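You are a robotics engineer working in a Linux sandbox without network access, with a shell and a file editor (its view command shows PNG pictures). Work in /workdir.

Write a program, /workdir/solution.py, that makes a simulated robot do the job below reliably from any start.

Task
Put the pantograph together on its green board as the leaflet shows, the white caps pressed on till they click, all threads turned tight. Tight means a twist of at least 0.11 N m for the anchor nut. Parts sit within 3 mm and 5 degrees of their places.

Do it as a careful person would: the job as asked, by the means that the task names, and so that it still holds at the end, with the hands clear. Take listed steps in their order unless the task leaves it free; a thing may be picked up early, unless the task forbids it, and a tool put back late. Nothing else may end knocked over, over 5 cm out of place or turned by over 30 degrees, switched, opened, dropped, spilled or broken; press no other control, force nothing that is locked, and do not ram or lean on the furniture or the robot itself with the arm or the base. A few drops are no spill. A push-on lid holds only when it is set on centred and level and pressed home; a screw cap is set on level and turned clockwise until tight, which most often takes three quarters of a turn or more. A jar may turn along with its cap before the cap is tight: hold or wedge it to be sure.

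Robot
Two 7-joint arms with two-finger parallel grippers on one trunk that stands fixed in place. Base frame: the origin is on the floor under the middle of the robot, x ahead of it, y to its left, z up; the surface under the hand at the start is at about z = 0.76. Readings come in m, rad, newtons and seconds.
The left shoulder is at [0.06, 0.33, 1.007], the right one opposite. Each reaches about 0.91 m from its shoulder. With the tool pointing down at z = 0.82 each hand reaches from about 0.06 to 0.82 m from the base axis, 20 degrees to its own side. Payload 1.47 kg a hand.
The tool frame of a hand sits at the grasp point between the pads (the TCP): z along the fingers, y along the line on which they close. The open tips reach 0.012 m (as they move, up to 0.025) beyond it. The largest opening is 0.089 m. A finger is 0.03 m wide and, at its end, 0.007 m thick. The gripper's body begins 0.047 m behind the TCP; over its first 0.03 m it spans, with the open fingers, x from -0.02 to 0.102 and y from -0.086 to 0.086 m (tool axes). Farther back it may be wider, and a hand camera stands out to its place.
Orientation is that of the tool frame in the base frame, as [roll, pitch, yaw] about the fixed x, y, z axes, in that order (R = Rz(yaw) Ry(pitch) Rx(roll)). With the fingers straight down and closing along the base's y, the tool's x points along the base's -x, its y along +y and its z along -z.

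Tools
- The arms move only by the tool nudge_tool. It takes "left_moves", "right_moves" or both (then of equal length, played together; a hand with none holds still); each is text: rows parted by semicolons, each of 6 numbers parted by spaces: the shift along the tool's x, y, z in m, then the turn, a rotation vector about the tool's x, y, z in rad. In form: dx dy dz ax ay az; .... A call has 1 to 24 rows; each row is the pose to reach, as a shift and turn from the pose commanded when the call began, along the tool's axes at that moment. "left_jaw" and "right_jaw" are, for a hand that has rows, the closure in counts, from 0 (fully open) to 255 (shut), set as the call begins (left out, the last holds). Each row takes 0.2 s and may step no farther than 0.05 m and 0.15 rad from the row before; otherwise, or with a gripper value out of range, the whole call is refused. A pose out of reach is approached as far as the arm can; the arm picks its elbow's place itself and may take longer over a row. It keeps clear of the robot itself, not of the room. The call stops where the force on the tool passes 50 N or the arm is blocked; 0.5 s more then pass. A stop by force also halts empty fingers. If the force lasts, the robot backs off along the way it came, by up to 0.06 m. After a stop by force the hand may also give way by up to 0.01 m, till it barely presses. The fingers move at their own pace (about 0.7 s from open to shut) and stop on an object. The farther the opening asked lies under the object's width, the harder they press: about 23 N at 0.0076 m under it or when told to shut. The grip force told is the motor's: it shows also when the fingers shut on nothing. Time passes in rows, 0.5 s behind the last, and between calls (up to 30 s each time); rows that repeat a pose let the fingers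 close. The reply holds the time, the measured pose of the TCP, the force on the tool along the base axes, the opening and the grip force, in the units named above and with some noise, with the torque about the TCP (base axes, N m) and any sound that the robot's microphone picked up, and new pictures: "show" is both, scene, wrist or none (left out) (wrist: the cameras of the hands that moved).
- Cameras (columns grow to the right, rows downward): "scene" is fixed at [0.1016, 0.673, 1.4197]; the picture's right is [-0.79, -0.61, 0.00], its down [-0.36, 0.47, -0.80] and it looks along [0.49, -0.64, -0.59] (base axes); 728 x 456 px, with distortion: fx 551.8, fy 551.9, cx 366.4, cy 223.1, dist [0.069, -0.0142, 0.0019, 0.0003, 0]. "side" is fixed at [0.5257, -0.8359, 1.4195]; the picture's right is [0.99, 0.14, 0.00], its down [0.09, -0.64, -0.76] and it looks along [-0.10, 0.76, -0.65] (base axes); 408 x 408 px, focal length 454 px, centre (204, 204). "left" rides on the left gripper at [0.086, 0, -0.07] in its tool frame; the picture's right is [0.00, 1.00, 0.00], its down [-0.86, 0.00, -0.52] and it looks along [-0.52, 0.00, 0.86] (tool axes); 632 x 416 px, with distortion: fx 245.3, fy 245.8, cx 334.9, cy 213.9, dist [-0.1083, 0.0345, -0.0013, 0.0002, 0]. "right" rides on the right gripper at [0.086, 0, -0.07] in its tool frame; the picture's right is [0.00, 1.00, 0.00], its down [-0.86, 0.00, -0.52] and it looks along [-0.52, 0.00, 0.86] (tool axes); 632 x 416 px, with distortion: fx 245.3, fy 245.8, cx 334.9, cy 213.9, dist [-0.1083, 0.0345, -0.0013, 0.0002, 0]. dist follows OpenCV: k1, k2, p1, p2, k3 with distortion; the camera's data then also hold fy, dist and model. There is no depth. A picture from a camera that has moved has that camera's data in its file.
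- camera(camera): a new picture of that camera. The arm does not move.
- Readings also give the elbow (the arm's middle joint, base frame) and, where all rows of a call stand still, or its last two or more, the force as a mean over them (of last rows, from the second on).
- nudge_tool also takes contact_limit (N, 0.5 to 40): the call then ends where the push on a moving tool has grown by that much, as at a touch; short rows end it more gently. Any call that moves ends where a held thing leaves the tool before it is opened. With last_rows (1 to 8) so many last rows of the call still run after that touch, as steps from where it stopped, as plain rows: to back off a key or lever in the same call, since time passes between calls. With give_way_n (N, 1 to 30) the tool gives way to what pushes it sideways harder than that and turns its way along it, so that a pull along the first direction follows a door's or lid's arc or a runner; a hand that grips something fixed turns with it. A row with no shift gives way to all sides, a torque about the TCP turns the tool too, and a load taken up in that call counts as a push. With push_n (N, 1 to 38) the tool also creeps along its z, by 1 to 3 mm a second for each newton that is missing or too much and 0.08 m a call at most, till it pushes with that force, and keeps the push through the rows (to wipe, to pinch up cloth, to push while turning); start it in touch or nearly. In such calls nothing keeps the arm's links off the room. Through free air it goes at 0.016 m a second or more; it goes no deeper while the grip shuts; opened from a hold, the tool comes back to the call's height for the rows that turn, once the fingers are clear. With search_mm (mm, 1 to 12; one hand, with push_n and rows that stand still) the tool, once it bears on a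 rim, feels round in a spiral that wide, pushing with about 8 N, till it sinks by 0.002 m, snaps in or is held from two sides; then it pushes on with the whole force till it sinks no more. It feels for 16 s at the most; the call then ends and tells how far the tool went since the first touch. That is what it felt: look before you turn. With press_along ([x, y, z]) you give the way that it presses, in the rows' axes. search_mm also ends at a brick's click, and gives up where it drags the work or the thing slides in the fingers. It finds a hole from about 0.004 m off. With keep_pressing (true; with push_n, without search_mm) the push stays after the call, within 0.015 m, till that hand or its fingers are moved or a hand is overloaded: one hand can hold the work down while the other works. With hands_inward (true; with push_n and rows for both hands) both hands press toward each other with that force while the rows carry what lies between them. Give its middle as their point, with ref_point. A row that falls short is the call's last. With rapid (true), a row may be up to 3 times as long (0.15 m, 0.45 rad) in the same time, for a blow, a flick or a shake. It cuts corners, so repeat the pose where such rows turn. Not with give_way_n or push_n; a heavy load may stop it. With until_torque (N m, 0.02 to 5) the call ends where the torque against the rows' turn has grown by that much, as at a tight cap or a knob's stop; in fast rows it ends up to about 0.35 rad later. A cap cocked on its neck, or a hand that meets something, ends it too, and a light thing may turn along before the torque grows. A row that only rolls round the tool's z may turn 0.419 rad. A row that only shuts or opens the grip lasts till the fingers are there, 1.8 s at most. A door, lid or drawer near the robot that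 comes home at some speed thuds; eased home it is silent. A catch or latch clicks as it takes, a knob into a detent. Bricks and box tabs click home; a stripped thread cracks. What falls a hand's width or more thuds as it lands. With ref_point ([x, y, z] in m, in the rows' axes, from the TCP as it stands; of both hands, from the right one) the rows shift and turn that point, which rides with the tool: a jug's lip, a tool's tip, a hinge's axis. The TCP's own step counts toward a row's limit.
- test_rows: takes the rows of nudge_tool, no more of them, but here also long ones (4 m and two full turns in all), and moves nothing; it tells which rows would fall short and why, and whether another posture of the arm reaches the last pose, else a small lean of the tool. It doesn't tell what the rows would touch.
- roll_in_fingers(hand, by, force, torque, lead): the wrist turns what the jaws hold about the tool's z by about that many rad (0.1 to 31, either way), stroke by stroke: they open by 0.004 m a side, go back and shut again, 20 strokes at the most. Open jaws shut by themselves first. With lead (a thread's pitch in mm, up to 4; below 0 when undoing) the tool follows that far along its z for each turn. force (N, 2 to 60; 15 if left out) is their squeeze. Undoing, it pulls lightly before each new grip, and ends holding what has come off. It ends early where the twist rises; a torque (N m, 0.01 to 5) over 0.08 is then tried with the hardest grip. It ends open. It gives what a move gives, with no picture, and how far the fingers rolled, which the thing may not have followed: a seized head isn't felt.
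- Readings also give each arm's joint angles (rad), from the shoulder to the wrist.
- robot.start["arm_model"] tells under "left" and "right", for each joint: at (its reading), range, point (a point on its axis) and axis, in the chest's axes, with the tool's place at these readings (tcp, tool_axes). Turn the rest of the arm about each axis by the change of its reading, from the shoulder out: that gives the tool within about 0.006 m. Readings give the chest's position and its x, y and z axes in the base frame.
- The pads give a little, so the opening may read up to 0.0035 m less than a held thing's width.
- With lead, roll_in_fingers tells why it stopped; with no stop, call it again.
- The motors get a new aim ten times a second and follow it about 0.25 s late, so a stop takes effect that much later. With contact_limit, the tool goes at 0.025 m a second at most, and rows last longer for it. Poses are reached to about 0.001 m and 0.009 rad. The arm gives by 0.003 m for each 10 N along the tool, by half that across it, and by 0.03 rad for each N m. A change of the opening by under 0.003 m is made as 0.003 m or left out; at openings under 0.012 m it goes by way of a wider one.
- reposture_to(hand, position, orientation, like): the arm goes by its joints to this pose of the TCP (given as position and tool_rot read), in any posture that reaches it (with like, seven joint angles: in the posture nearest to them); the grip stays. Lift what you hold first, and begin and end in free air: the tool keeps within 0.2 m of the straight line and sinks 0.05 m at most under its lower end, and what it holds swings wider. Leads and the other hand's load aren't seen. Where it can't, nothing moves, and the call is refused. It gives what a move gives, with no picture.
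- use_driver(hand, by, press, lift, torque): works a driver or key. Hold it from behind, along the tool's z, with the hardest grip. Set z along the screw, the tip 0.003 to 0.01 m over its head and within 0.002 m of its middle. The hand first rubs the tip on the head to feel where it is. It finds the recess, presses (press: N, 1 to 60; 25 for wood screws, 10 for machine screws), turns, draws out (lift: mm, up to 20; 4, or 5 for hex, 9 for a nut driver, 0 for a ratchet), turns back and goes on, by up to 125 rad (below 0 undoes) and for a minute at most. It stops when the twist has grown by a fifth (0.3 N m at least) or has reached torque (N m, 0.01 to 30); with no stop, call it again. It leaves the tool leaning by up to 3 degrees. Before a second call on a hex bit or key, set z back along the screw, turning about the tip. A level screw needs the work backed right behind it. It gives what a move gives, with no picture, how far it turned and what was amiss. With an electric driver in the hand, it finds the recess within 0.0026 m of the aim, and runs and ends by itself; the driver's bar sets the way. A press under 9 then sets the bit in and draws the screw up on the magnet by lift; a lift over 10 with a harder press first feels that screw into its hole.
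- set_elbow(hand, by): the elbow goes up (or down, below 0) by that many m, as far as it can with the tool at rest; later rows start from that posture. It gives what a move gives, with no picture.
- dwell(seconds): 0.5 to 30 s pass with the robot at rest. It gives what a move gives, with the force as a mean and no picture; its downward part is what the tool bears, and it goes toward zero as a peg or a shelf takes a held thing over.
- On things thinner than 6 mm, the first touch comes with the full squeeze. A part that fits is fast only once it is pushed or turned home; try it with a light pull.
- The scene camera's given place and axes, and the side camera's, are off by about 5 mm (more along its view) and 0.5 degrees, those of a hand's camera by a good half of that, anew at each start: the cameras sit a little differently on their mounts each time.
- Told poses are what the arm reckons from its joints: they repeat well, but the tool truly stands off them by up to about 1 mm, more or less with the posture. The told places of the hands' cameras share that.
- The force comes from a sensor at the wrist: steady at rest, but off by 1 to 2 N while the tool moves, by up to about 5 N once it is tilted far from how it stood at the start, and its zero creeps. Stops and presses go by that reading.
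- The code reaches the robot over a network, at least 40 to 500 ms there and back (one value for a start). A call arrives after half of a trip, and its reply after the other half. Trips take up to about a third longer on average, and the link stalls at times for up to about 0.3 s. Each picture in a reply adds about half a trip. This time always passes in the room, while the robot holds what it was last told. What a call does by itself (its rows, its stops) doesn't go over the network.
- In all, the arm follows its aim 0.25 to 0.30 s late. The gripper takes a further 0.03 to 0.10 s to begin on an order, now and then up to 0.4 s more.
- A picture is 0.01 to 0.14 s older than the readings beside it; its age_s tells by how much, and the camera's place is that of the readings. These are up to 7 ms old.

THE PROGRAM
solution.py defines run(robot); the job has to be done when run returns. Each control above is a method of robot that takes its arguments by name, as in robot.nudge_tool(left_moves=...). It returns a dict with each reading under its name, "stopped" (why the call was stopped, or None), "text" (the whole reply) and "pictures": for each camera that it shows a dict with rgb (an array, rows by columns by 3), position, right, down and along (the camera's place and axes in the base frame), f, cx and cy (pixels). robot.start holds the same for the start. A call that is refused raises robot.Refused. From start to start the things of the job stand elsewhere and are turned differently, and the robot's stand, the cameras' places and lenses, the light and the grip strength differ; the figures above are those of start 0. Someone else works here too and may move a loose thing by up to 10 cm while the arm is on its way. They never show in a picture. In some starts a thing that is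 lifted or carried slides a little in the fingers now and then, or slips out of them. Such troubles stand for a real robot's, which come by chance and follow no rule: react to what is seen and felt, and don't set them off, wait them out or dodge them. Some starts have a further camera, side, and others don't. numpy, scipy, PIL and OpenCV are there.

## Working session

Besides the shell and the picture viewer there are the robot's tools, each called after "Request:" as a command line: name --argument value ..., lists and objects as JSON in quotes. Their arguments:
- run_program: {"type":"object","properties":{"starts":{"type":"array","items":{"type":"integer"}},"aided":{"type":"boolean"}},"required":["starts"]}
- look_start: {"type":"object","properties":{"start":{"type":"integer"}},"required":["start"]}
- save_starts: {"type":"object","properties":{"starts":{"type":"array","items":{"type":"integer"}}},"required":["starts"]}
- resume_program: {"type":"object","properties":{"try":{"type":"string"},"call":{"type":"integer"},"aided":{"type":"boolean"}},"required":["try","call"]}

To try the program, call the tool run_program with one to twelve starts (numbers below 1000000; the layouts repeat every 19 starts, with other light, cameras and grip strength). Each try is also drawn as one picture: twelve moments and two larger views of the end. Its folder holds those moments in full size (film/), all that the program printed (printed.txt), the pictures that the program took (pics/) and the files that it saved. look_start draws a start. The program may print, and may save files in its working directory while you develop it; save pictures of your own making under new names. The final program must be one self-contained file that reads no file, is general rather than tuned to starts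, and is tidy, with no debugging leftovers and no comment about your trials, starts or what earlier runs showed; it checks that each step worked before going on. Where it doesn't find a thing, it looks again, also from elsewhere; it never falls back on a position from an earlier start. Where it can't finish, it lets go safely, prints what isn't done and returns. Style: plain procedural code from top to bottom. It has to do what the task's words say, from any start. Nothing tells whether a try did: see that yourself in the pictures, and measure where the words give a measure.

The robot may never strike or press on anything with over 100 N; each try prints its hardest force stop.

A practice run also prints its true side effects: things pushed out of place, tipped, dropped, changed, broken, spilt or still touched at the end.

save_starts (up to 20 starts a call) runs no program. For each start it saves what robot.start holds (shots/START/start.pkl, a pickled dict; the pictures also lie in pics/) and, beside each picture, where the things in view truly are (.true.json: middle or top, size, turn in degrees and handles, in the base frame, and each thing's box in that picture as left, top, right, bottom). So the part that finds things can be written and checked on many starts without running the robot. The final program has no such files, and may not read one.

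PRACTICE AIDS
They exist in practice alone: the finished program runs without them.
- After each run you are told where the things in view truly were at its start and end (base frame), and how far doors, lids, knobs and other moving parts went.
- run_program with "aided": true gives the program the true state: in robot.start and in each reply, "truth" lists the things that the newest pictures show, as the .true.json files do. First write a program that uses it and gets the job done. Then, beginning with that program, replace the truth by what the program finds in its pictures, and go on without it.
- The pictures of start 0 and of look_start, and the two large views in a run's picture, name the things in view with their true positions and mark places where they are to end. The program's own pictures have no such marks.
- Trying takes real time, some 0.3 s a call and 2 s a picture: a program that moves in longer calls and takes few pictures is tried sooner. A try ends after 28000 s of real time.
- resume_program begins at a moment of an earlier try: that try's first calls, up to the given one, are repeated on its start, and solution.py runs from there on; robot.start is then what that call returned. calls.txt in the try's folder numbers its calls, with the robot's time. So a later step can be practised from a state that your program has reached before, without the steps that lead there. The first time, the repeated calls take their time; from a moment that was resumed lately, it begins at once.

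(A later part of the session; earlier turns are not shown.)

Request:
run_program --starts '[25,6]' --aided true

```text
start 25: the program ran to its end; ended at 1622 s after 391 calls; force stops 0; side effects: none; picture: runs/027_start25/film.png
truly, at the start (base frame, m): setting board middle [0.534, 0.022, 0.778], turned -94.0 degrees; pivot foot middle [0.566, -0.225, 0.782], turned -91.0 degrees; pivot foot middle [0.445, -0.207, 0.782], turned 34.0 degrees; pivot foot middle [0.622, -0.366, 0.782], turned -74.0 degrees; tracer foot middle [0.466, -0.323, 0.782], turned -130.0 degrees; long arm middle [0.511, 0.405, 0.776], turned 0.0 degrees; long arm middle [0.51, 0.355, 0.776], turned 0.0 degrees; short arm middle [0.51, 0.305, 0.776], turned 0.0 degrees; short arm middle [0.51, 0.255, 0.776], turned 0.0 degrees; lead holder middle [0.584, -0.342, 0.773], turned -24.0 degrees; ring weight middle [0.396, -0.315, 0.771], turned 80.0 degrees; pivot cap middle [0.526, -0.252, 0.772], turned 113.0 degrees; pivot cap middle [0.392, -0.237, 0.772], turned 55.0 degrees; pivot cap middle [0.671, -0.253, 0.766], turned 169.0 degrees; pivot cap middle [0.565, -0.175, 0.772], turned 28.0 degrees; anchor nut middle [0.494, -0.207, 0.772], turned -172.0 degrees
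truly, at the end (base frame, m): setting board middle [0.533, 0.023, 0.778], turned -94.0 degrees; pivot foot middle [0.616, 0.018, 0.783], turned 67.0 degrees; pivot foot middle [0.54, 0.088, 0.783], turned 66.0 degrees; pivot foot middle [0.532, -0.042, 0.783], turned -49.0 degrees; tracer foot middle [0.456, 0.028, 0.783], turned -45.0 degrees; long arm middle [0.532, -0.042, 0.788], turned 35.0 degrees; long arm middle [0.54, 0.087, 0.783], turned -43.0 degrees; short arm middle [0.494, -0.007, 0.783], turned -43.0 degrees; short arm middle [0.498, 0.058, 0.788], turned 35.0 degrees; lead holder middle [0.448, -0.101, 0.798], turned 39.0 degrees; ring weight middle [0.448, -0.101, 0.813], turned 27.0 degrees; pivot cap middle [0.54, 0.088, 0.798], turned 156.0 degrees; pivot cap middle [0.616, 0.018, 0.798], turned 92.0 degrees; pivot cap middle [0.456, 0.028, 0.798], turned -131.0 degrees; pivot cap middle [0.532, -0.042, 0.798], turned 15.0 degrees; anchor nut middle [0.465, 0.157, 0.792], turned -159.0 degrees
#200 c339
   in hand [0.3 0.0 0.3] [-0.6 27.6 0.7] 0.56 #200 c339
   touch [-0.0 -0.1 12.3] [0.5 0.0 0.8] #200 c340
   eased [-0.0 -0.1 12.3] [0.3 -0.2 1.1] #200 c341
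   board 0.59 0.08 [-0.0 -0.0 -0.1] [-0.7 1.1 0.5] #201 c343
   in hand [0.3 0.1 0.2] [-0.7 30.9 0.8] 0.57 #201 c343
   touch [-0.6 0.8 6.5] [0.0 0.4 1.1] #201 c344
   eased [-0.6 0.8 6.5] [-0.8 -0.6 3.1] #201 c345
   rolled None [fingers rolled: 12.008 strokes: 5] [466.2 155.6 817.1] 2.53 #201 c346
   rolled None [fingers rolled: 12.008 strokes: 5] [465.4 156.6 815.4] 2.04 #201 c347
   rolled None [fingers rolled: 12.008 strokes: 5] [464.6 157.0 814.3] 1.53 #201 c348
   rolled the twist at the wrist rose to the torque asked for [fingers rolled: 1.623 strokes: 4] [464.6 157.1 814.1] 0.26 #201 c349
   rolled the twist at the wrist rose to the torque asked for [fingers rolled: 0.017 strokes: 2] [464.5 157.1 814.0] 0.26 #201 c350
   board 0.52 0.06 [-1.6 1.9 1.0] [1.7 0.3 1.6] #204 c354
check nut [[-1.0 1.5 1.8] [-1.0 1.5 1.8]] 3.04 0.63 0.67 #204 c354
  ends holder [-18.49 -19.86] #207 c358
inspect holder 0.98 [0.583 -0.342 0.774] 90.39 [0.13 0.13 0.13] #207 c358
PLAN holder right 2.51 [-9.5 0.0 21.9] -35.00 120.00 4.29 1472.10 #207 c358
hover holder [0.1 0.0 -0.0] 0.66 #208 c360
gripped holder [-0.9 0.3 0.5] 0.61 13.90 27.8 #209 c362
   board 0.78 0.15 [-0.1 2.5 1.1] [1.3 0.5 3.5] #210 c364
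   in hand [0.4 -0.1 0.4] [-0.5 45.5 0.6] 0.70 #210 c364
   board 0.77 0.10 [0.2 -0.1 -0.2] [-0.2 0.6 -0.2] #211 c365
   in hand [0.4 -0.1 0.4] [-0.7 53.6 0.8] 0.71 #211 c365
   touch [0.4 -0.3 1.6] [0.6 0.2 0.4] #211 c366
   board 0.82 0.04 [-0.5 -0.1 0.2] [-1.5 -3.8 2.3] #214 c372
check holder [[-0.2 -0.4 0.0] [-0.2 -0.4 0.0]] 0.60 0.71 0.91 #214 c372
inspect ring 1.00 [0.395 -0.315 0.772] 2.31 [0.13 0.15 0.17] #217 c376
   level -0.27 #217 c376
PLAN ring right 1.48 [-9.5 0.0 22.8] -5.00 30.00 0.00 1551.90 #217 c376
hover ring [-0.1 -0.6 -0.1] 0.70 #218 c377
gripped ring [-0.555 0.121 0.771] 0.66 26.00 28.2 #219 c379
   board 0.94 0.09 [-0.0 -0.1 -0.2] [0.3 2.0 -1.1] #220 c381
   in hand [-0.0 0.1 -0.0] [-0.6 31.7 0.7] 0.80 #220 c381
   board 0.93 0.07 [-0.0 0.0 0.0] [-0.7 0.2 0.4] #221 c382
   in hand [0.0 -0.0 0.0] [-0.7 35.5 0.8] 0.75 #221 c382
   touch [-0.2 0.1 -1.0] [0.4 -0.3 0.9] #221 c383
   board 0.81 0.04 [-0.0 0.1 0.0] [-0.0 -1.5 -0.1] #224 c388
check ring [[0.5 0.9 -0.2] [0.5 0.9 -0.2]] 1.57 0.68 0.65 #224 c388
The pantograph is put together.
cpu 187 wall 885 sim 1622.0 pictures 224 calls 390

start 6: the program ran to its end; ended at 2289 s after 438 calls; force stops 0; side effects: none; picture: runs/027_start6/film.png
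truly, at the start (base frame, m): setting board middle [0.534, 0.022, 0.778], turned -94.0 degrees; pivot foot middle [0.566, -0.225, 0.782], turned -91.0 degrees; pivot foot middle [0.445, -0.207, 0.782], turned 34.0 degrees; pivot foot middle [0.622, -0.366, 0.782], turned -74.0 degrees; tracer foot middle [0.466, -0.323, 0.782], turned -130.0 degrees; long arm middle [0.511, 0.405, 0.776], turned 0.0 degrees; long arm middle [0.51, 0.355, 0.776], turned 0.0 degrees; short arm middle [0.51, 0.305, 0.776], turned 0.0 degrees; short arm middle [0.51, 0.255, 0.776], turned 0.0 degrees; lead holder middle [0.584, -0.342, 0.773], turned -24.0 degrees; ring weight middle [0.396, -0.315, 0.771], turned 80.0 degrees; pivot cap middle [0.526, -0.252, 0.772], turned 113.0 degrees; pivot cap middle [0.392, -0.237, 0.772], turned 55.0 degrees; pivot cap middle [0.671, -0.253, 0.766], turned 169.0 degrees; pivot cap middle [0.565, -0.175, 0.772], turned 28.0 degrees; anchor nut middle [0.494, -0.207, 0.772], turned -172.0 degrees
truly, at the end (base frame, m): setting board middle [0.533, 0.02, 0.778], turned -94.0 degrees; pivot foot middle [0.616, 0.015, 0.783], turned 64.0 degrees; pivot foot middle [0.532, -0.045, 0.783], turned 42.0 degrees; pivot foot middle [0.541, 0.085, 0.783], turned -27.0 degrees; tracer foot middle [0.456, 0.025, 0.783], turned -48.0 degrees; long arm middle [0.532, -0.045, 0.789], turned 36.0 degrees; long arm middle [0.54, 0.085, 0.783], turned -43.0 degrees; short arm middle [0.498, 0.055, 0.788], turned 36.0 degrees; short arm middle [0.494, -0.01, 0.783], turned -43.0 degrees; lead holder middle [0.58, -0.331, 0.773], turned -89.0 degrees; ring weight middle [0.396, -0.315, 0.771], turned 80.0 degrees; pivot cap middle [0.616, 0.015, 0.798],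 turned 168.0 degrees; pivot cap middle [0.532, -0.045, 0.798], turned 74.0 degrees; pivot cap middle [0.456, 0.025, 0.798], turned -114.0 degrees; pivot cap middle [0.541, 0.085, 0.798], turned 21.0 degrees; anchor nut middle [0.464, 0.155, 0.792], turned -129.0 degrees
lder as it lies
  ends holder [-17.97 -30.10] #207 c368
inspect holder 1.02 [0.58 -0.332 0.774] 92.78 [0.13 0.13 0.13] #207 c368
holder: there is no way to take the holder as it lies
  ends holder [-24.18 -21.88] #210 c372
inspect holder 0.99 [0.58 -0.332 0.774] 89.61 [0.13 0.13 0.13] #210 c372
SET DOWN holder right 0.00 [0.0 0.0 19.4] 0.00 [0.58 -0.332 0.773] 90.00 0.00 #210 c372
hover holder [0.6 -0.1 0.0] 0.63 #211 c373
gripped holder [-0.2 -0.2 0.6] 0.47 13.70 25.3 #212 c375
  ends holder [-26.17 -26.92] #215 c384
inspect holder 1.02 [0.579 -0.332 0.774] 90.32 [0.13 0.13 0.13] #215 c384
SET DOWN holder right 0.00 [0.0 0.0 19.4] 0.00 [0.58 -0.332 0.773] 90.00 0.00 #215 c384
hover holder [0.4 0.1 0.1] 0.63 #216 c385
gripped holder [-0.1 -0.5 0.1] 0.49 13.70 25.3 #217 c387
  ends holder [-12.57 -19.98] #220 c396
inspect holder 1.01 [0.58 -0.332 0.773] 89.04 [0.13 0.13 0.13] #220 c396
holder: there is no way to take the holder as it lies
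  ends holder [-13.55 -24.78] #223 c400
inspect holder 0.99 [0.58 -0.332 0.774] 93.72 [0.13 0.13 0.13] #223 c400
holder: there is no way to take the holder as it lies
  ends holder [-19.27 -26.83] #226 c404
inspect holder 0.99 [0.58 -0.332 0.774] 92.81 [0.13 0.13 0.13] #226 c404
holder: there is no way to take the holder as it lies
  ends holder [-18.01 -25.04] #229 c408
inspect holder 1.00 [0.58 -0.332 0.774] 93.34 [0.13 0.13 0.13] #229 c408
holder: there is no way to take the holder as it lies
  ends holder [-26.87 -29.36] #232 c412
inspect holder 0.99 [0.58 -0.332 0.774] 92.71 [0.13 0.13 0.13] #232 c412
holder: there is no way to take the holder as it lies
  ends holder [-20.70 -19.07] #235 c416
inspect holder 1.01 [0.58 -0.332 0.774] 89.65 [0.13 0.13 0.13] #235 c416
SET DOWN holder right 0.00 [0.0 0.0 19.4] 0.00 [0.58 -0.332 0.773] 90.00 0.00 #235 c416
hover holder [0.5 -0.0 0.0] 0.66 #236 c417
gripped holder [-0.5 0.8 0.3] 0.43 13.70 25.6 #237 c419
  ends holder [-17.84 -27.30] #240 c428
inspect holder 1.00 [0.579 -0.331 0.774] 92.72 [0.13 0.13 0.13] #240 c428
holder: there is no way to take the holder as it lies
  ends holder [-20.72 -29.72] #243 c432
inspect holder 1.01 [0.579 -0.331 0.774] 92.06 [0.13 0.13 0.13] #243 c432
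holder: there is no way to take the holder as it lies
  ends holder [-30.58 -23.57] #246 c436
inspect holder 1.01 [0.579 -0.331 0.774] 91.50 [0.13 0.13 0.13] #246 c436
holder: there is no way to take the holder as it lies
Not done: holder, ring.
cpu 550 wall 1447 sim 2289.1 pictures 246 calls 438
```

```bash
cd /workdir; cut -c1-220 runs/027_start25/printed.txt | head -230
```

```text
calibrated right 0.88 [4.3 2.0 -2.2 -2.2 -0.9 -1.2] [0.533 0.022 0.772] #8 c12
calibrated left 0.87 [1.5 -2.2 1.4 0.7 -4.9 -1.2] [0.534 0.023 0.772] #16 c23
survey board 0.74 [0.533 0.022 0.772] #29 c40
  arm long [0.51 0.355 0.777] 0.64 0.83 #29 c40
  arm long [0.51 0.405 0.777] 0.63 0.79 #29 c40
  arm short [0.509 0.255 0.778] 0.63 0.75 #29 c40
  arm short [0.51 0.305 0.778] 0.62 0.82 #29 c40
  blobs grey 22 0 [1.21 1.17 1.14 1.14 1.10 1.03 1.00 0.92 0.55 0.55 0.47 0.47] #29 c40
  blobs red 2 0 [1.15 0.35] #29 c40
  blobs yellow 19 2 [1.11 1.05 0.78 0.71 0.66 0.64] #29 c40
  found [[long [0.51 0.355 0.777] 1.48 0] [short [0.51 0.305 0.778] 1.44 1] [long [0.51 0.405 0.777] 1.41 0] [short [0.509 0.255 0.778] 1.39 2] [cap [0.564 -0.175 0.773] 1.21 2] [cap [0.525 -0.252 0.773] 1.17 0] [tracer 
inspect foot 0.23 False False [0.13 0.13 0.13] #32 c43
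foot left: a foot is not where it was seen
survey board 0.62 [0.534 0.023 0.772] #44 c57
  arm long [0.51 0.405 0.777] 0.66 0.80 #44 c57
  arm long [0.51 0.355 0.778] 0.63 0.82 #44 c57
  arm short [0.509 0.255 0.777] 0.63 0.78 #44 c57
  arm short [0.509 0.305 0.777] 0.63 0.76 #44 c57
  blobs grey 22 0 [1.19 1.18 1.17 1.16 1.11 1.06 1.04 1.01 0.60 0.51 0.48 0.47] #44 c57
  blobs red 1 0 [1.22] #44 c57
  blobs yellow 21 1 [1.18 1.06 0.65 0.61 0.60 0.58] #44 c57
  found [[long [0.51 0.405 0.777] 1.46 0] [long [0.51 0.355 0.778] 1.45 1] [short [0.509 0.255 0.777] 1.41 0] [short [0.509 0.305 0.777] 1.38 0] [tracer [0.465 -0.323 0.773] 1.22 2] [cap [0.564 -0.175 0.773] 1.19 1] [nut
inspect foot 0.98 [0.444 -0.207 0.774] 1.63 [0.13 0.13 0.13] #47 c62
   level -0.69 #47 c62
PLAN foot left left 0.57 [0.0 0.0 22.9] 0.00 -30.00 0.13 275.50 #47 c62
hover foot [0.2 0.7 -0.2] 0.66 #48 c65
gripped foot [0.1 -0.7 0.5] 0.34 22.00 27.6 #49 c67
   board 0.88 0.07 [0.2 -0.2 -0.4] [-2.9 1.4 0.5] #50 c69
   in hand [-0.4 1.0 -0.3] [0.6 -39.1 -0.5] 0.57 #50 c69
   board 0.82 0.05 [0.1 -0.1 0.1] [-0.1 0.4 0.5] #51 c70
   in hand [0.3 -0.1 0.3] [-0.2 23.1 0.2] 0.43 #51 c70
   touch [-0.2 0.1 4.2] [-0.1 0.1 0.2] #51 c71
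   eased [-1.1 0.3 0.5] [0.1 0.0 3.1] #51 c72
   board 0.80 0.07 [0.1 -0.2 0.1] [-1.062 1.087 0.769] #54 c77
check foot left [[-0.1 0.5 -0.3] [-0.1 0.5 -0.3]] 1.25 0.56 0.69 #54 c77
inspect foot 0.95 [0.621 -0.366 0.773] 0.16 [0.15 0.13 0.13] #57 c81
   level -0.19 #57 c81
PLAN foot top right 1.17 [-9.5 0.0 23.9] 0.00 180.00 0.00 346.90 #57 c81
hover foot [0.9 0.2 0.0] 0.67 #58 c82
gripped foot [-0.693 0.29 0.782] 0.56 22.00 27.5 #59 c84
foot top: it found no way there; nothing moved
survey board 0.80 [0.534 0.023 0.772] #73 c109
  arm long [0.51 0.355 0.777] 0.67 0.83 #73 c109
  arm long [0.51 0.405 0.777] 0.53 0.81 #73 c109
  arm short [0.51 0.305 0.778] 0.65 0.82 #73 c109
  arm short [0.509 0.255 0.777] 0.65 0.74 #73 c109
  blobs grey 25 0 [1.24 1.22 1.13 1.09 1.08 1.03 1.02 0.53 0.52 0.51 0.49] #73 c109
  blobs red 1 0 [1.16] #73 c109
  blobs yellow 20 1 [1.14 1.06 0.68 0.60 0.59 0.59] #73 c109
  found [[long [0.51 0.355 0.777] 1.50 0] [short [0.51 0.305 0.778] 1.46 2] [short [0.509 0.255 0.777] 1.39 1] [long [0.51 0.405 0.777] 1.34 0] [cap [0.525 -0.252 0.773] 1.24 1] [cap [0.391 -0.237 0.773] 1.22 2] [tracer 
   board 0.74 0.09 [-0.6 -0.4 0.2] [-0.8 -2.4 1.6] #76 c114
check foot top [[0.5 -0.4 -7.1] [0.5 -0.4 -7.1]] 5.44 0.36 0.00 #76 c114
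inspect foot 0.97 [0.6 -0.282 0.774] 1.83 [0.13 0.13 0.13] #79 c118
   level -0.46 #79 c118
PLAN foot top right 0.74 [0.0 0.0 22.9] 0.00 165.00 0.16 501.70 #79 c118
hover foot [-0.4 -0.2 -0.1] 0.62 #80 c119
gripped foot [0.4 0.2 0.4] 0.45 22.00 27.4 #81 c121
   board 0.85 0.13 [0.3 -0.1 -0.2] [0.0 0.8 -2.7] #82 c124
   in hand [-0.6 -0.0 -0.5] [1.2 -54.4 -1.3] 0.57 #82 c124
   board 0.80 0.10 [-0.0 -0.1 0.0] [0.3 -0.1 0.4] #83 c125
   in hand [0.3 -0.0 0.3] [-0.5 18.2 0.4] 0.46 #83 c125
   touch [-0.2 0.4 4.0] [0.1 0.5 0.4] #83 c126
   eased [-0.0 0.2 3.8] [0.0 1.3 3.0] #83 c127
   board 0.81 0.10 [-0.0 0.0 0.0] [-0.0 0.9 -0.3] #84 c129
   in hand [0.3 0.0 0.3] [-0.5 19.1 0.5] 0.45 #84 c129
   touch [-0.3 0.2 3.8] [0.1 0.1 0.4] #84 c130
   eased [-0.2 0.1 3.8] [0.4 0.5 2.8] #84 c131
   board 0.83 0.10 [0.1 0.0 0.0] [0.0 -0.8 -0.1] #85 c133
   in hand [0.2 0.1 0.2] [-0.5 17.7 0.4] 0.48 #85 c133
   touch [0.1 0.5 4.0] [0.0 0.0 0.6] #85 c134
   eased [0.5 0.8 3.9] [-0.3 -0.3 3.2] #85 c135
   board 0.82 0.10 [0.0 0.0 0.0] [0.1 0.1 -0.2] #86 c137
   in hand [0.2 0.0 0.2] [-0.5 19.0 0.4] 0.47 #86 c137
   touch [0.4 -0.1 1.2] [-0.1 0.4 0.4] #86 c138
   board 0.77 0.09 [-0.3 -0.0 0.1] [-0.1 0.7 1.0] #89 c144
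check foot top [[-0.7 -0.8 -0.4] [-0.7 -0.8 -0.4]] 3.62 0.64 0.79 #89 c144
inspect foot 0.93 [0.621 -0.366 0.773] 0.64 [0.13 0.13 0.13] #92 c148
   level -0.25 #92 c148
PLAN foot right right 0.58 [0.0 0.0 22.9] 0.00 30.00 0.16 591.00 #92 c148
hover foot [-0.3 -0.2 -0.1] 0.62 #93 c149
gripped foot [0.6 0.2 0.8] 0.41 21.70 28.3 #94 c151
   board 0.84 0.11 [-0.0 0.0 -0.1] [1.3 -0.3 0.1] #95 c153
   in hand [-0.4 -0.1 -0.4] [0.8 -38.0 -0.9] 0.57 #95 c153
   board 0.79 0.10 [-0.1 -0.1 0.0] [0.3 0.1 -0.8] #96 c154
   in hand [-0.1 -0.1 -0.1] [0.3 -17.0 -0.4] 0.46 #96 c154
   touch [0.1 -0.3 2.6] [-0.6 -0.2 0.4] #96 c155
   eased [0.6 -0.1 -0.8] [0.8 0.0 3.1] #96 c156
   board 0.82 0.10 [0.2 0.2 0.0] [-1.7 0.1 0.2] #99 c161
check foot right [[-0.6 0.3 -0.4] [-0.6 0.3 -0.4]] 1.90 0.64 0.70 #99 c161
inspect tracer 1.09 [0.465 -0.323 0.773] 1.18 [0.13 0.13 0.15] #102 c164
   level -0.32 #102 c164
PLAN foot tracer right 0.60 [0.0 0.0 22.9] 0.00 45.00 0.26 651.60 #102 c164
hover tracer [-0.2 -0.1 -0.3] 0.72 #103 c165
gripped tracer [0.3 0.5 0.5] 0.64 22.00 28.2 #104 c167
   board 0.88 0.16 [-0.2 -0.1 -0.5] [-0.3 -0.4 1.1] #105 c169
   in hand [-0.4 -0.4 -0.3] [-0.1 1.3 0.0] 0.64 #105 c169
   board 0.74 0.14 [-0.0 0.0 0.1] [-0.2 0.9 -0.5] #106 c170
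   in hand [-0.1 -0.1 -0.1] [-0.3 11.8 0.3] 0.56 #106 c170
   touch [0.0 -0.2 3.8] [-0.1 -0.3 0.3] #106 c171
   eased [-0.3 -1.3 0.1] [-1.3 -0.8 3.2] #106 c172
   board 0.82 0.18 [-0.1 -0.5 0.3] [2.2 -0.6 -0.9] #109 c177
check foot tracer [[-0.2 -0.2 -0.7] [-0.2 -0.2 -0.7]] 1.38 0.72 0.87 #109 c177
inspect long 0.77 [0.51 0.355 0.777] 0.91 [0.17 0.17 0.17] #112 c181
PLAN arm 1 left 0.23 [29.9 0.0 24.6] 4.96 -43.12 0.00 713.50 #112 c181
hover long [-0.1 0.1 -0.0] 0.87 #113 c182
gripped long [-0.3 0.1 0.1] 0.87 16.10 28.5 #114 c184
   board 0.70 0.24 [0.6 0.7 0.3] [-0.3 -0.1 -0.1] #115 c186
   in hand [0.0 0.1 -0.1] [-0.0 1.1 1.2] 0.78 #115 c186
   board 0.69 0.19 [0.0 -0.0 0.0] [0.0 0.3 0.1] #116 c187
   in hand [0.0 0.0 0.0] [0.3 -1.1 0.2] 0.85 #116 c187
   touch [-0.1 -0.7 -0.2] [0.0 0.1 0.4] #116 c188
   board 0.81 0.04 [0.3 -0.6 -0.0] [1.0 1.4 -0.5] #119 c193
check arm 1 [[0.1 -0.2 -0.3] [0.1 -0.2 0.2]] 0.72 0.72 0.81 #119 c193
inspect short 0.71 [0.51 0.305 0.777] 0.09 [0.17 0.17 0.17] #122 c197
PLAN arm 2 left 0.00 [0.0 0.0 19.5] -0.14 -43.14 0.00 769.40 #122 c197
hover short [-0.2 0.1 -0.2] 0.83 #123 c198
gripped short [-0.4 0.3 0.2] 0.80 16.10 28.0 #124 c200
   board 0.83 0.07 [0.1 0.6 -0.9] [-1.0 -1.3 -0.5] #125 c202
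   in hand [0.4 -0.0 -0.5] [0.1 2.6 0.4] 0.81 #125 c202
   board 0.82 0.05 [0.0 0.0 0.1] [0.1 0.0 0.1] #126 c203
   in hand [0.2 0.0 -0.3] [0.4 3.3 -0.7] 0.86 #126 c203
   touch [0.1 -0.4 1.2] [0.2 0.2 0.7] #126 c204
   board 0.75 0.04 [-0.1 -0.0 0.2] [-0.4 1.4 0.6] #129 c209
check arm 2 [[0.3 -0.2 0.3] [0.3 -0.2 0.5]] 1.61 0.73 0.85 #129 c209
inspect long 0.82 [0.51 0.405 0.777] 0.46 [0.17 0.17 0.17] #132 c213
PLAN arm 3 left 0.28 [-29.9 0.0 24.6] -5.11 35.06 0.00 825.50 #132 c213
hover long [0.0 0.1 0.0] 0.85 #133 c214
gripped long [-0.8 0.1 -0.0] 0.83 16.10 27.9 #134 c216
   board 0.79 0.07 [0.2 -0.6 0.1] [2.3 -1.5 2.0] #135 c219
   in hand [-0.5 -0.0 0.5] [-0.2 -2.0 0.7] 0.80 #135 c219
   board 0.79 0.04 [0.1 -0.0 0.0] [0.4 0.9 -0.3] #136 c220
   in hand [0.6 0.0 -0.5] [-0.3 2.3 -0.6] 0.82 #136 c220
   touch [0.3 -0.2 -0.1] [-0.2 0.1 0.4] #136 c221
   board 0.75 0.03 [-0.0 0.4 -0.3] [-1.0 3.7 1.7] #139 c227
check arm 3 [[0.5 -0.2 0.5] [0.2 0.3 0.2]] 1.30 0.78 0.83 #139 c227
inspect short 0.77 [0.51 0.255 0.777] 0.92 [0.17 0.17 0.17] #142 c230
PLAN arm 4 left 0.04 [0.0 0.0 19.5] -0.20 35.25 0.00 883.30 #142 c230
hover short [-0.4 0.0 -0.2] 0.84 #143 c231
gripped short [-0.2 0.2 -0.2] 0.81 16.10 27.3 #144 c233
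   board 0.79 0.05 [-0.0 -0.3 0.4] [0.5 -3.1 -0.3] #145 c235
   in hand [0.3 0.0 -0.3] [0.2 2.8 -1.0] 0.73 #145 c235
   board 0.79 0.04 [0.0 -0.0 0.1] [0.1 1.6 -0.3] #146 c236
   in hand [0.2 -0.0 -0.2] [0.5 3.1 -0.5] 0.81 #146 c236
   touch [-0.2 0.5 0.3] [0.2 -0.2 0.5] #146 c237
   board 0.72 0.04 [-0.3 0.4 -0.0] [-2.4 -1.4 -2.0] #149 c243
check arm 4 [[-0.2 0.5 -0.6] [-0.1 0.4 -0.5]] 0.39 0.78 0.86 #149 c243
  ends cap [0.00 -17.20] #152 c248
inspect cap 1.16 [0.525 -0.252 0.773] 0.51 [0.13 0.13 0.13] #152 c248
   level -0.94 #152 c248
PLAN cap left right 0.28 [0.0 0.0 19.5] 0.00 45.00 0.00 944.20 #152 c248
hover cap [-0.5 -0.2 -0.0] 0.83 #153 c249
gripped cap [-0.3 0.2 0.0] 0.50 17.70 28.3 #154 c251
   board 0.78 0.06 [-0.6 -0.7 0.3] [2.4 -2.1 0.4] #155 c253
   in hand [0.1 -0.0 0.1] [-0.3 12.1 0.3] 0.78 #155 c253
   board 0.81 0.04 [0.1 0.1 0.0] [0.1 0.0 -0.2] #156 c254
   in hand [0.1 -0.0 0.1] [-0.1 6.4 0.2] 0.80 #156 c254
   touch [-0.5 0.0 -0.0] [0.1 0.0 0.4] #156 c255
   pressed 20 [2.0 1.8 -1.1] 1 #156 c256
   board 0.74 0.03 [0.1 0.7 0.2] [-4.0 1.3 -0.8] #159 c261
check cap left [[0.2 0.0 0.4] [0.2 0.0 0.4]] 0.95 0.73 0.90 #159 c261
  ends cap [0.00 -16.95] #162 c265
inspect cap 1.23 [0.391 -0.237 0.773] 0.37 [0.13 0.13 0.13] #162 c265
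   level -0.75 #162 c265
PLAN cap top right 0.29 [0.0 0.0 19.5] 0.00 60.00 0.00 1007.40 #162 c265
hover cap [-0.3 -0.2 -0.0] 0.81 #163 c266
gripped cap [-0.4 0.1 0.3] 0.63 17.70 28.0 #164 c268
   board 0.74 0.08 [-1.1 0.1 -1.1] [-1.0 1.3 -1.2] #165 c270
   in hand [0.0 0.0 0.0] [-0.3 14.8 0.4] 0.88 #165 c270
   board 0.76 0.06 [-0.1 0.1 0.2] [-0.2 0.2 0.6] #166 c271
   in hand [-0.0 0.0 -0.0] [-0.2 9.8 0.2] 0.85 #166 c271
   touch [-0.1 -0.2 7.5] [-0.4 -0.2 0.5] #166 c272
   eased [0.6 -0.2 1.1] [-0.3 -0.6 0.6] #166 c273
   pressed 20 [0.6 0.4 -1.2] 1 #166 c274
   board 0.75 0.04 [0.5 0.0 0.9] [1.0 -4.8 3.0] #169 c279
check cap top [[0.3 -0.3 0.3] [0.3 -0.3 0.3]] 1.25 0.75 0.91 #169 c279
  ends cap [0.00 -19.13] #172 c283
inspect cap 1.15 [0.564 -0.175 0.773] 0.47 [0.13 0.13 0.13] #172 c283
   level -0.98 #172 c283
PLAN cap right right 0.29 [0.0 0.0 19.5] 0.00 30.00 0.00 1072.30 #172 c283
hover cap [-0.3 -0.4 -0.0] 0.85 #173 c284
gripped cap [-0.2 0.1 0.5] 0.76 17.70 27.4 #174 c286
   board 0.76 0.05 [-0.2 0.0 -0.3] [1.2 0.5 -2.0] #175 c288
   in hand [0.1 0.0 0.1] [-0.3 13.0 0.3] 0.73 #175 c288
   board 0.77 0.03 [-0.1 0.1 0.1] [-0.0 -0.8 0.3] #176 c289
   in hand [0.0 0.1 0.0] [-0.2 9.5 0.2] 0.75 #176 c289
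   touch [0.4 -0.2 0.3] [-0.7 -0.3 1.0] #176 c290
   pressed 20 [0.9 0.1 -2.2] 1 #176 c291
   board 0.82 0.04 [0.6 0.3 -0.2] [-2.3 2.0 -3.3] #179 c296
check cap right [[0.5 -0.3 0.3] [0.5 -0.3 0.3]] 1.62 0.79 0.90 #179 c296
  ends cap [0.00 -13.56] #182 c300
inspect cap 1.16 [0.67 -0.253 0.767] 0.13 [0.13 0.13 0.15] #182 c300
   level -0.75 #182 c300
PLAN cap tracer right 0.99 [0.0 0.0 26.0] 0.00 45.00 0.00 1133.00 #182 c300
hover cap [-0.4 -0.0 -0.0] 0.83 #183 c301
gripped cap [-0.3 0.1 0.9] 0.62 18.00 27.6 #184 c303
   board 0.84 0.04 [-0.2 -0.5 -0.2] [2.7 -2.3 2.5] #185 c305
   in hand [-0.1 -0.0 -0.1] [-0.2 9.4 0.2] 0.82 #185 c305
   board 0.87 0.03 [0.1 0.0 0.0] [0.6 0.3 -0.3] #186 c306
   in hand [-0.1 -0.0 -0.1] [-0.3 13.8 0.3] 0.75 #186 c306
   touch [0.3 -0.1 0.6] [0.0 -0.6 1.1] #186 c307
   pressed 20 [0.7 0.6 -1.0] 1 #186 c308
   board 0.81 0.03 [0.1 0.2 0.3] [0.8 2.0 -2.0] #189 c313
check cap tracer [[0.3 -0.1 0.4] [0.3 -0.1 0.4]] 1.72 0.78 0.85 #189 c313
  ends nut [3.78 -51.55] #192 c317
inspect nut 0.93 [0.493 -0.207 0.775] 0.96 [0.13 0.13 0.13] #192 c317
   level -0.72 #192 c317
PLAN nut right 0.00 [0.0 0.0 19.4] 0.00 45.00 0.00 1206.20 #192 c317
hover nut [-0.3 -0.4 -0.1] 0.73 #193 c318
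gripped nut [0.4 0.0 1.0] 0.61 20.50 28.2 #194 c320
   board 0.57 0.10 [1.0 -3.5 -1.9] [-1.8 0.0 -1.5] #195 c322
   in hand [0.3 0.1 0.2] [-0.9 39.9 1.0] 0.66 #195 c322
   board 0.58 0.07 [-0.0 -0.2 -0.3] [-2.8 0.5 2.0] #196 c323
   in hand [0.3 0.1 0.3] [-0.8 34.7 0.9] 0.59 #196 c323
   touch [-0.4 0.6 12.2] [-0.1 -0.3 0.6] #196 c324
   eased [-0.7 0.1 12.2] [0.1 0.3 0.9] #196 c325
   board 0.57 0.07 [-0.0 -0.1 -0.1] [-0.3 0.2 -0.2] #197 c327
   in hand [0.2 -0.0 0.2] [-0.8 33.3 0.8] 0.50 #197 c327
   touch [0.5 0.7 12.5] [0.1 0.4 0.6] #197 c328
   eased [0.5 0.7 12.5] [-0.3 -0.1 2.9] #197 c329
   board 0.57 0.08 [0.1 0.1 0.1] [0.8 -0.4 -0.5] #198 c331
   in hand [0.2 0.0 0.2] [-0.7 28.8 0.7] 0.56 #198 c331
   touch [0.2 0.2 12.4] [0.2 0.4 0.9] #198 c332
   eased [0.2 0.2 12.4] [0.3 0.4 1.1] #198 c333
   board 0.58 0.07 [0.0 0.1 -0.1] [-0.5 0.4 0.5] #199 c335
   in hand [0.2 0.0 0.2] [-0.8 35.4 0.9] 0.47 #199 c335
   touch [-0.2 0.4 12.5] [-0.4 -0.2 0.6] #199 c336
   eased [-0.1 0.5 12.5] [0.0 0.1 2.8] #199 c337
   board 0.57 0.07 [-0.2 -0.1 0.1] [0.6 -1.1 -0.4] #200 c339
   in hand [0.3 0.0 0.3] [-0.6 27.6 0.7] 0.56 #200 c339
   touch [-0.0 -0.1 12.3] [0.5 0.0 0.8] #200 c340
```

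View /workdir/runs/027_start25/film.png

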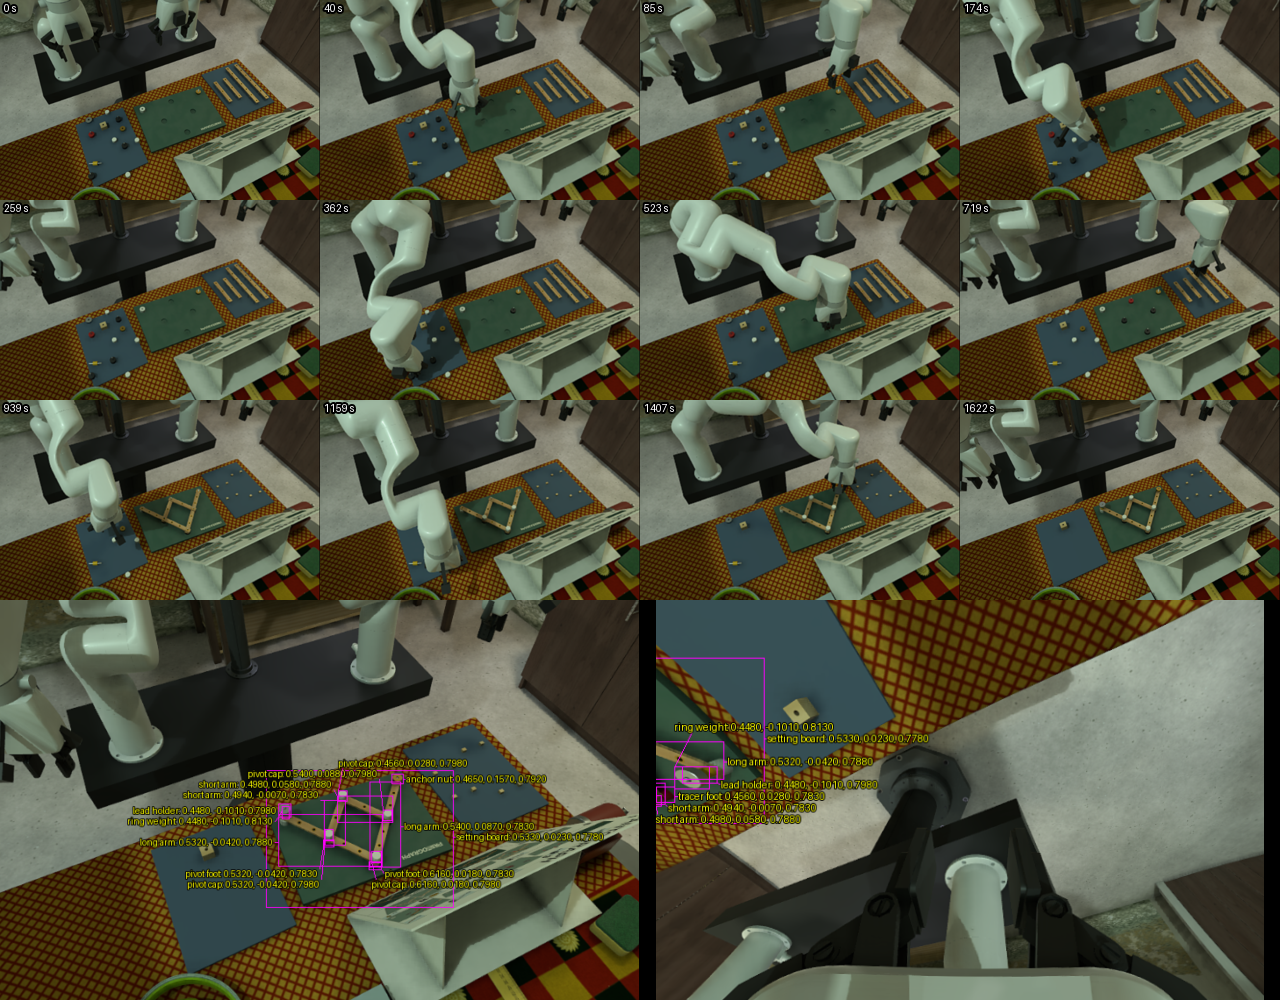

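```bash
cd /workdir; cut -c1-200 runs/027_start6/printed.txt | grep -v "^  arm\|^  blobs\|^   level\|^  found" | head -210 | grep -v "^   board 0.[789]"
```

```text
calibrated right 0.88 [-0.7 1.3 -1.4 2.6 -1.5 0.5] [0.534 0.022 0.772] #8 c12
calibrated left 0.82 [-0.4 0.6 0.7 2.2 -2.0 1.9] [0.534 0.021 0.772] #16 c21
survey board 0.72 [0.534 0.022 0.772] #29 c40
inspect foot 0.87 [0.622 -0.366 0.773] 0.83 [0.13 0.13 0.13] #32 c43
PLAN foot left right 0.65 [0.0 0.0 23.9] 0.00 45.00 0.00 192.30 #32 c43
hover foot [0.2 0.4 -0.1] 0.58 #33 c44
gripped foot [-0.0 0.2 0.4] 0.33 22.00 24.7 #34 c46
   in hand [-0.5 -0.2 -0.4] [-0.1 2.5 -0.0] 0.52 #35 c49
   in hand [0.4 0.1 0.3] [0.1 17.8 -0.1] 0.34 #36 c50
   touch [0.2 0.2 4.4] [0.2 -0.3 0.1] #36 c51
   eased [-0.2 -0.2 0.3] [-1.4 -1.0 4.7] #36 c52
check foot left [[-0.2 0.1 -0.1] [-0.2 0.1 -0.1]] 2.06 0.55 0.72 #39 c57
inspect foot 0.91 [0.566 -0.225 0.774] 1.37 [0.13 0.13 0.13] #42 c61
PLAN foot top right 0.81 [0.0 0.0 23.9] 0.00 165.00 0.00 261.30 #42 c61
hover foot [-0.3 -0.4 -0.2] 0.66 #43 c62
gripped foot [0.4 0.1 1.0] 0.41 21.60 24.4 #44 c64
   in hand [-0.6 0.0 -0.6] [-0.2 -55.3 0.3] 0.54 #45 c67
   in hand [0.5 0.1 0.4] [0.1 27.2 -0.1] 0.42 #46 c68
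   touch [-0.3 0.0 0.0] [-0.5 -0.2 0.5] #46 c69
check foot top [[-1.1 -0.8 -0.2] [-1.1 -0.8 -0.2]] 3.62 0.55 0.83 #49 c75
inspect foot 0.91 [0.445 -0.207 0.774] 1.39 [0.13 0.13 0.15] #52 c79
PLAN foot right left 0.65 [0.0 0.0 23.9] 0.00 -45.00 0.00 331.90 #52 c79
hover foot [-0.8 -0.4 -0.1] 0.70 #53 c82
gripped foot [0.1 -0.3 0.1] 0.52 22.00 25.0 #54 c84
   in hand [-0.3 0.3 -0.3] [0.0 -37.0 0.0] 0.68 #55 c86
   in hand [-0.1 0.3 -0.1] [0.1 -20.4 0.0] 0.57 #56 c87
   touch [0.1 -0.1 3.8] [-0.2 0.7 0.4] #56 c88
   eased [-0.6 0.1 0.0] [-0.2 0.6 2.2] #56 c89
   board 0.69 0.07 [-0.3 0.1 -0.1] [0.5 -1.7 -0.0] #59 c94
check foot right [[0.0 0.6 -0.5] [0.0 0.6 -0.5]] 0.29 0.70 0.64 #59 c94
inspect tracer 1.11 [0.466 -0.323 0.773] 2.01 [0.13 0.13 0.15] #62 c98
PLAN foot tracer right 0.67 [0.0 0.0 23.9] 0.00 45.00 0.05 409.10 #62 c98
hover tracer [-0.2 0.0 -0.2] 0.73 #63 c99
gripped tracer [-0.2 -0.4 0.3] 0.48 22.00 25.2 #64 c101
   in hand [-0.5 0.3 -0.4] [0.0 21.1 -0.0] 0.56 #65 c103
   in hand [0.1 0.0 0.0] [0.1 19.4 -0.1] 0.47 #66 c104
   touch [-0.2 0.5 4.6] [-0.1 -0.2 0.2] #66 c105
   eased [-0.5 -0.3 1.9] [1.2 -0.1 0.2] #66 c106
check foot tracer [[-0.4 0.0 -0.4] [-0.4 0.0 -0.4]] 1.26 0.70 0.88 #69 c111
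inspect long 0.90 [0.511 0.354 0.776] 0.44 [0.17 0.17 0.17] #72 c115
PLAN arm 1 left 0.23 [-29.9 0.0 24.6] -4.96 -43.05 0.00 476.20 #72 c115
hover long [-0.1 -0.0 0.0] 0.95 #73 c116
gripped long [-0.8 0.0 -0.1] 0.89 16.00 24.5 #74 c118
   board 0.58 0.48 [-0.0 -1.8 -0.1] [-0.8 1.6 -4.3] #75 c120
   in hand [0.6 -0.0 -0.5] [0.1 3.5 1.5] 0.90 #75 c120
   board 0.57 0.41 [-0.1 0.1 0.1] [0.7 -0.0 -0.5] #76 c121
   in hand [0.0 -0.0 -0.0] [0.1 0.2 0.3] 0.95 #76 c121
   touch [0.2 0.1 0.4] [0.0 0.5 0.4] #76 c122
check arm 1 [[0.2 0.1 -0.0] [-0.1 -0.2 0.1]] 0.38 0.74 0.81 #79 c127
inspect short 0.92 [0.51 0.254 0.776] 0.26 [0.17 0.17 0.17] #82 c131
PLAN arm 2 left 0.17 [0.0 0.0 19.5] -15.05 -43.39 0.00 535.40 #82 c131
hover short [0.3 -0.0 -0.0] 0.98 #83 c132
gripped short [-0.6 0.1 -0.2] 0.95 16.00 25.1 #84 c134
   in hand [-0.0 -0.0 -0.1] [0.2 -1.3 -0.9] 0.93 #85 c136
   in hand [-0.0 0.0 0.0] [0.1 -1.0 -0.3] 0.93 #86 c137
   touch [0.2 0.0 17.4] [0.1 0.1 0.0] #86 c138
   eased [-0.5 0.5 9.0] [-0.1 0.0 0.2] #86 c139
   in hand [-0.0 -0.0 0.0] [0.3 -0.3 -0.3] 0.93 #87 c141
   touch [0.4 -0.2 17.2] [-0.1 0.0 0.3] #87 c142
   eased [-0.2 0.1 9.2] [-0.3 0.2 -0.1] #87 c143
   in hand [-0.0 -0.0 0.1] [0.2 -0.5 -0.4] 0.94 #88 c145
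   touch [0.4 -0.5 18.2] [0.2 0.0 0.8] #88 c146
   eased [0.4 -0.3 18.1] [0.1 0.0 2.7] #88 c147
   in hand [0.0 -0.0 0.0] [0.2 0.2 -0.1] 0.93 #89 c149
   touch [0.1 -0.4 0.3] [0.1 -0.5 0.9] #89 c150
check arm 2 [[-0.1 0.3 -0.1] [-0.2 0.2 -0.1]] 0.12 0.85 0.85 #92 c155
inspect long 0.90 [0.511 0.404 0.776] 0.47 [0.17 0.17 0.17] #95 c159
PLAN arm 3 left 0.28 [-29.9 0.0 24.6] -5.26 34.90 0.00 621.10 #95 c159
hover long [-0.3 0.2 0.0] 0.91 #96 c160
gripped long [-0.9 0.1 -0.3] 0.89 16.00 24.6 #97 c162
   in hand [0.1 -0.1 -0.2] [0.3 0.2 2.4] 0.83 #98 c165
   in hand [0.3 0.0 -0.3] [0.1 2.2 -0.2] 0.85 #99 c166
   touch [-0.1 0.1 1.0] [-0.3 -0.1 0.7] #99 c167
check arm 3 [[-0.3 0.5 -0.6] [0.3 -0.4 0.2]] 0.28 0.81 0.81 #102 c173
inspect short 0.87 [0.51 0.304 0.776] 2.13 [0.17 0.17 0.17] #105 c176
PLAN arm 4 left 0.22 [0.0 0.0 19.5] -10.28 34.77 0.00 683.20 #105 c176
hover short [0.1 0.1 0.1] 0.90 #106 c177
gripped short [-0.8 0.1 -0.4] 0.94 16.00 24.8 #107 c179
   in hand [0.1 -0.0 -0.2] [0.4 -1.0 -1.2] 0.95 #108 c181
   in hand [-0.1 -0.0 0.1] [0.2 -5.2 -0.1] 0.76 #109 c182
   touch [0.4 -0.5 12.3] [-0.2 0.2 0.1] #109 c183
   eased [-0.243 -0.198 0.789] [-0.5 -0.2 0.3] #109 c184
check arm 4 [[-0.1 0.2 -0.5] [0.1 -0.0 0.0]] 0.12 0.81 0.85 #112 c190
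  ends cap [0.00 -15.61] #115 c195
inspect cap 1.12 [0.565 -0.175 0.773] 0.47 [0.13 0.13 0.13] #115 c195
PLAN cap left right 0.29 [0.0 0.0 19.5] 0.00 45.00 0.00 751.10 #115 c195
hover cap [0.2 -0.4 -0.0] 0.79 #116 c197
gripped cap [-0.7 0.1 0.1] 0.68 17.60 25.1 #117 c199
   in hand [0.1 0.0 0.1] [0.0 6.4 -0.0] 0.69 #118 c201
   in hand [0.1 0.0 0.1] [0.0 7.3 -0.0] 0.77 #119 c202
   touch [0.1 0.2 1.1] [-0.5 -0.4 0.8] #119 c203
   pressed 20 [1.3 0.8 -0.3] 0 #119 c204
check cap left [[-0.3 0.2 1.8] [-0.3 0.2 1.8]] 2.06 0.73 0.88 #122 c209
   pressed 26 [2.5 1.0 -1.2] 1 #122 c212
   board 0.67 0.04 [0.3 0.2 0.2] [0.5 0.2 -1.1] #125 c216
check cap left [[0.0 0.5 0.9] [0.0 0.5 0.9]] 1.44 0.74 0.88 #125 c216
  ends cap [0.00 -12.58] #128 c220
inspect cap 1.10 [0.526 -0.252 0.774] 0.56 [0.13 0.13 0.13] #128 c220
PLAN cap top right 0.29 [0.0 0.0 19.5] 0.00 60.00 0.00 847.40 #128 c220
hover cap [0.3 -0.3 -0.0] 0.75 #129 c221
gripped cap [-1.2 -0.0 0.3] 0.43 17.60 24.8 #130 c223
   in hand [0.3 0.0 0.3] [0.1 13.5 -0.1] 0.82 #131 c225
   in hand [0.3 0.1 0.3] [0.1 13.1 -0.1] 0.82 #132 c226
   touch [0.1 -0.3 2.1] [0.1 -0.8 0.7] #132 c227
   eased [-0.1 -0.6 1.9] [0.3 -0.4 2.9] #132 c228
   pressed 20 [0.6 0.5 -1.0] 1 #132 c229
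   board 0.62 0.05 [-0.3 0.6 0.9] [-1.5 -7.4 1.7] #135 c234
check cap top [[0.5 -0.2 0.4] [0.5 -0.2 0.4]] 2.25 0.71 0.90 #135 c234
  ends cap [0.00 -13.07] #138 c238
inspect cap 1.18 [0.392 -0.237 0.773] 0.66 [0.13 0.13 0.15] #138 c238
PLAN cap right left 0.28 [0.0 0.0 19.5] 0.00 -45.00 0.00 917.10 #138 c238
hover cap [-0.6 -0.4 -0.0] 0.90 #139 c241
gripped cap [-0.4 0.2 0.2] 0.82 17.60 25.1 #140 c243
   in hand [0.0 0.1 0.0] [-0.1 -15.0 0.1] 0.76 #141 c245
   in hand [-0.1 0.0 -0.1] [-0.0 -2.4 0.0] 0.74 #142 c246
   touch [-0.1 -0.7 1.0] [0.2 -0.1 0.7] #142 c247
   pressed 20 [1.2 -0.9 -1.6] 1 #142 c248
   board 0.59 0.04 [0.0 -0.7 -0.4] [6.0 3.8 4.0] #145 c253
check cap right [[-0.1 0.1 -0.3] [-0.1 0.1 -0.3]] 2.07 0.78 0.90 #145 c253
  ends cap [0.00 -12.63] #148 c258
inspect cap 1.07 [0.671 -0.253 0.768] 0.98 [0.15 0.13 0.13] #148 c258
PLAN cap tracer right 0.99 [0.0 0.0 26.0] 0.00 45.00 0.00 995.20 #148 c258
hover cap [-0.1 0.1 -0.0] 0.80 #149 c259
gripped cap [-1.2 0.1 0.1] 0.43 18.00 24.8 #150 c261
   in hand [0.2 -0.1 0.1] [0.1 15.0 -0.1] 0.74 #151 c263
   board 0.67 0.03 [-0.2 -0.0 0.1] [-0.7 0.3 -0.7] #152 c264
   in hand [0.2 -0.1 0.2] [0.0 10.5 -0.1] 0.67 #152 c264
   touch [0.0 0.2 1.2] [-0.1 -0.4 0.6] #152 c265
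   pressed 20 [1.0 0.4 -1.1] 1 #152 c266
   board 0.68 0.04 [0.4 0.5 0.3] [0.1 2.1 0.3] #155 c271
check cap tracer [[0.1 0.3 0.2] [0.1 0.3 0.2]] 2.00 0.74 0.85 #155 c271
  ends nut [5.79 -41.12] #158 c275
inspect nut 0.95 [0.494 -0.207 0.775] 1.11 [0.13 0.13 0.13] #158 c275
PLAN nut right 0.00 [0.0 0.0 19.4] 0.00 60.00 0.00 1070.80 #158 c275
hover nut [-0.2 -0.4 -0.1] 0.69 #159 c276
gripped nut [0.3 0.6 0.3] 0.60 21.60 24.8 #160 c278
   board 0.49 0.12 [2.3 -4.9 -2.6] [1.1 -0.3 -3.1] #161 c280
   in hand [-0.0 -0.3 0.0] [0.3 31.9 -0.2] 0.60 #161 c280
   board 0.47 0.08 [0.1 -0.3 -0.3] [-0.5 -2.9 0.6] #162 c281
   in hand [0.1 -0.1 0.1] [0.2 32.2 -0.2] 0.65 #162 c281
   touch [0.1 -0.2 13.0] [0.0 0.0 0.6] #162 c282
   eased [-0.1 -0.3 13.0] [-1.1 -1.5 3.8] #162 c283
   board 0.47 0.08 [0.1 0.0 -0.1] [-0.4 -0.0 -0.5] #163 c285
   in hand [0.1 -0.2 0.1] [0.3 34.1 -0.3] 0.65 #163 c285
   touch [0.8 -0.0 13.2] [0.2 0.2 0.5] #163 c286
   eased [0.5 -0.1 13.2] [0.3 0.0 2.9] #163 c287
   board 0.46 0.09 [-0.0 -0.0 0.1] [0.2 0.3 0.4] #164 c289
   in hand [0.0 -0.1 0.0] [0.3 37.3 -0.3] 0.59 #164 c289
   touch [0.1 0.3 13.2] [0.3 -0.1 0.3] #164 c290
   eased [-0.3 0.1 13.2] [0.1 -0.3 2.8] #164 c291
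   board 0.45 0.08 [-0.0 -0.0 0.0] [0.2 0.2 0.1] #165 c293
nut: the board has moved
survey board 0.63 [0.534 0.021 0.772] #177 c312
   board 0.68 0.05 [0.1 1.2 0.2] [2.3 2.9 2.7] #180 c317
check nut [[-0.2 0.3 0.1] [-0.2 0.3 0.1]] 3.05 0.27 0.14 #180 c317
  ends nut [4.96 -44.13] #183 c320
inspect nut 0.92 [0.494 -0.207 0.775] 1.58 [0.13 0.13 0.13] #183 c320
PLAN nut left 0.06 [5.0 0.0 19.4] 0.00 -30.00 0.00 1235.20 #183 c320
hover nut [-0.6 -0.4 -0.1] 0.71 #184 c323
gripped nut [0.4 -0.2 0.1] 0.57 21.60 24.7 #185 c325
   in hand [-0.0 0.2 -0.0] [0.1 26.0 -0.0] 0.65 #186 c327
   in hand [-0.1 0.3 -0.1] [0.1 34.3 -0.1] 0.60 #187 c328
   touch [0.4 -0.3 11.4] [-0.3 -0.7 0.6] #187 c329
   eased [-0.1 -0.0 6.2] [-0.2 -0.1 0.1] #187 c330
   rolled None [fingers rolled: 12.008 strokes: 5] [465.0 155.6 818.1] -2.64 #187 c331
   rolled None [fingers rolled: 12.008 strokes: 5] [465.2 154.8 815.8] -2.06 #187 c332
   rolled None [fingers rolled: 12.008 strokes: 5] [465.4 154.8 813.6] -1.50 #187 c333
   rolled the twist at the wrist rose to the torque asked for [fingers rolled: 1.1 strokes: 3] [465.7 153.8 812.2] 0.14 #187 c334
   rolled the twist at the wrist rose to the torque asked for [fingers rolled: 0.017 strokes: 2] [465.8 153.5 811.8] 0.11 #187 c335
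check nut [[-0.0 -0.0 0.5] [-0.0 -0.0 0.5]] 3.50 0.69 0.84 #190 c339
  ends holder [-26.65 -17.59] #193 c343
inspect holder 0.97 [0.584 -0.342 0.774] 90.40 [0.13 0.13 0.13] #193 c343
SET DOWN holder right 0.94 [9.5 0.0 22.9] 10.00 [0.58 -0.332 0.773] 90.00 0.00 #193 c343
hover holder [0.3 -0.1 -0.0] 0.58 #194 c345
gripped holder [-0.1 0.1 -0.0] 0.50 13.70 25.0 #195 c347
```

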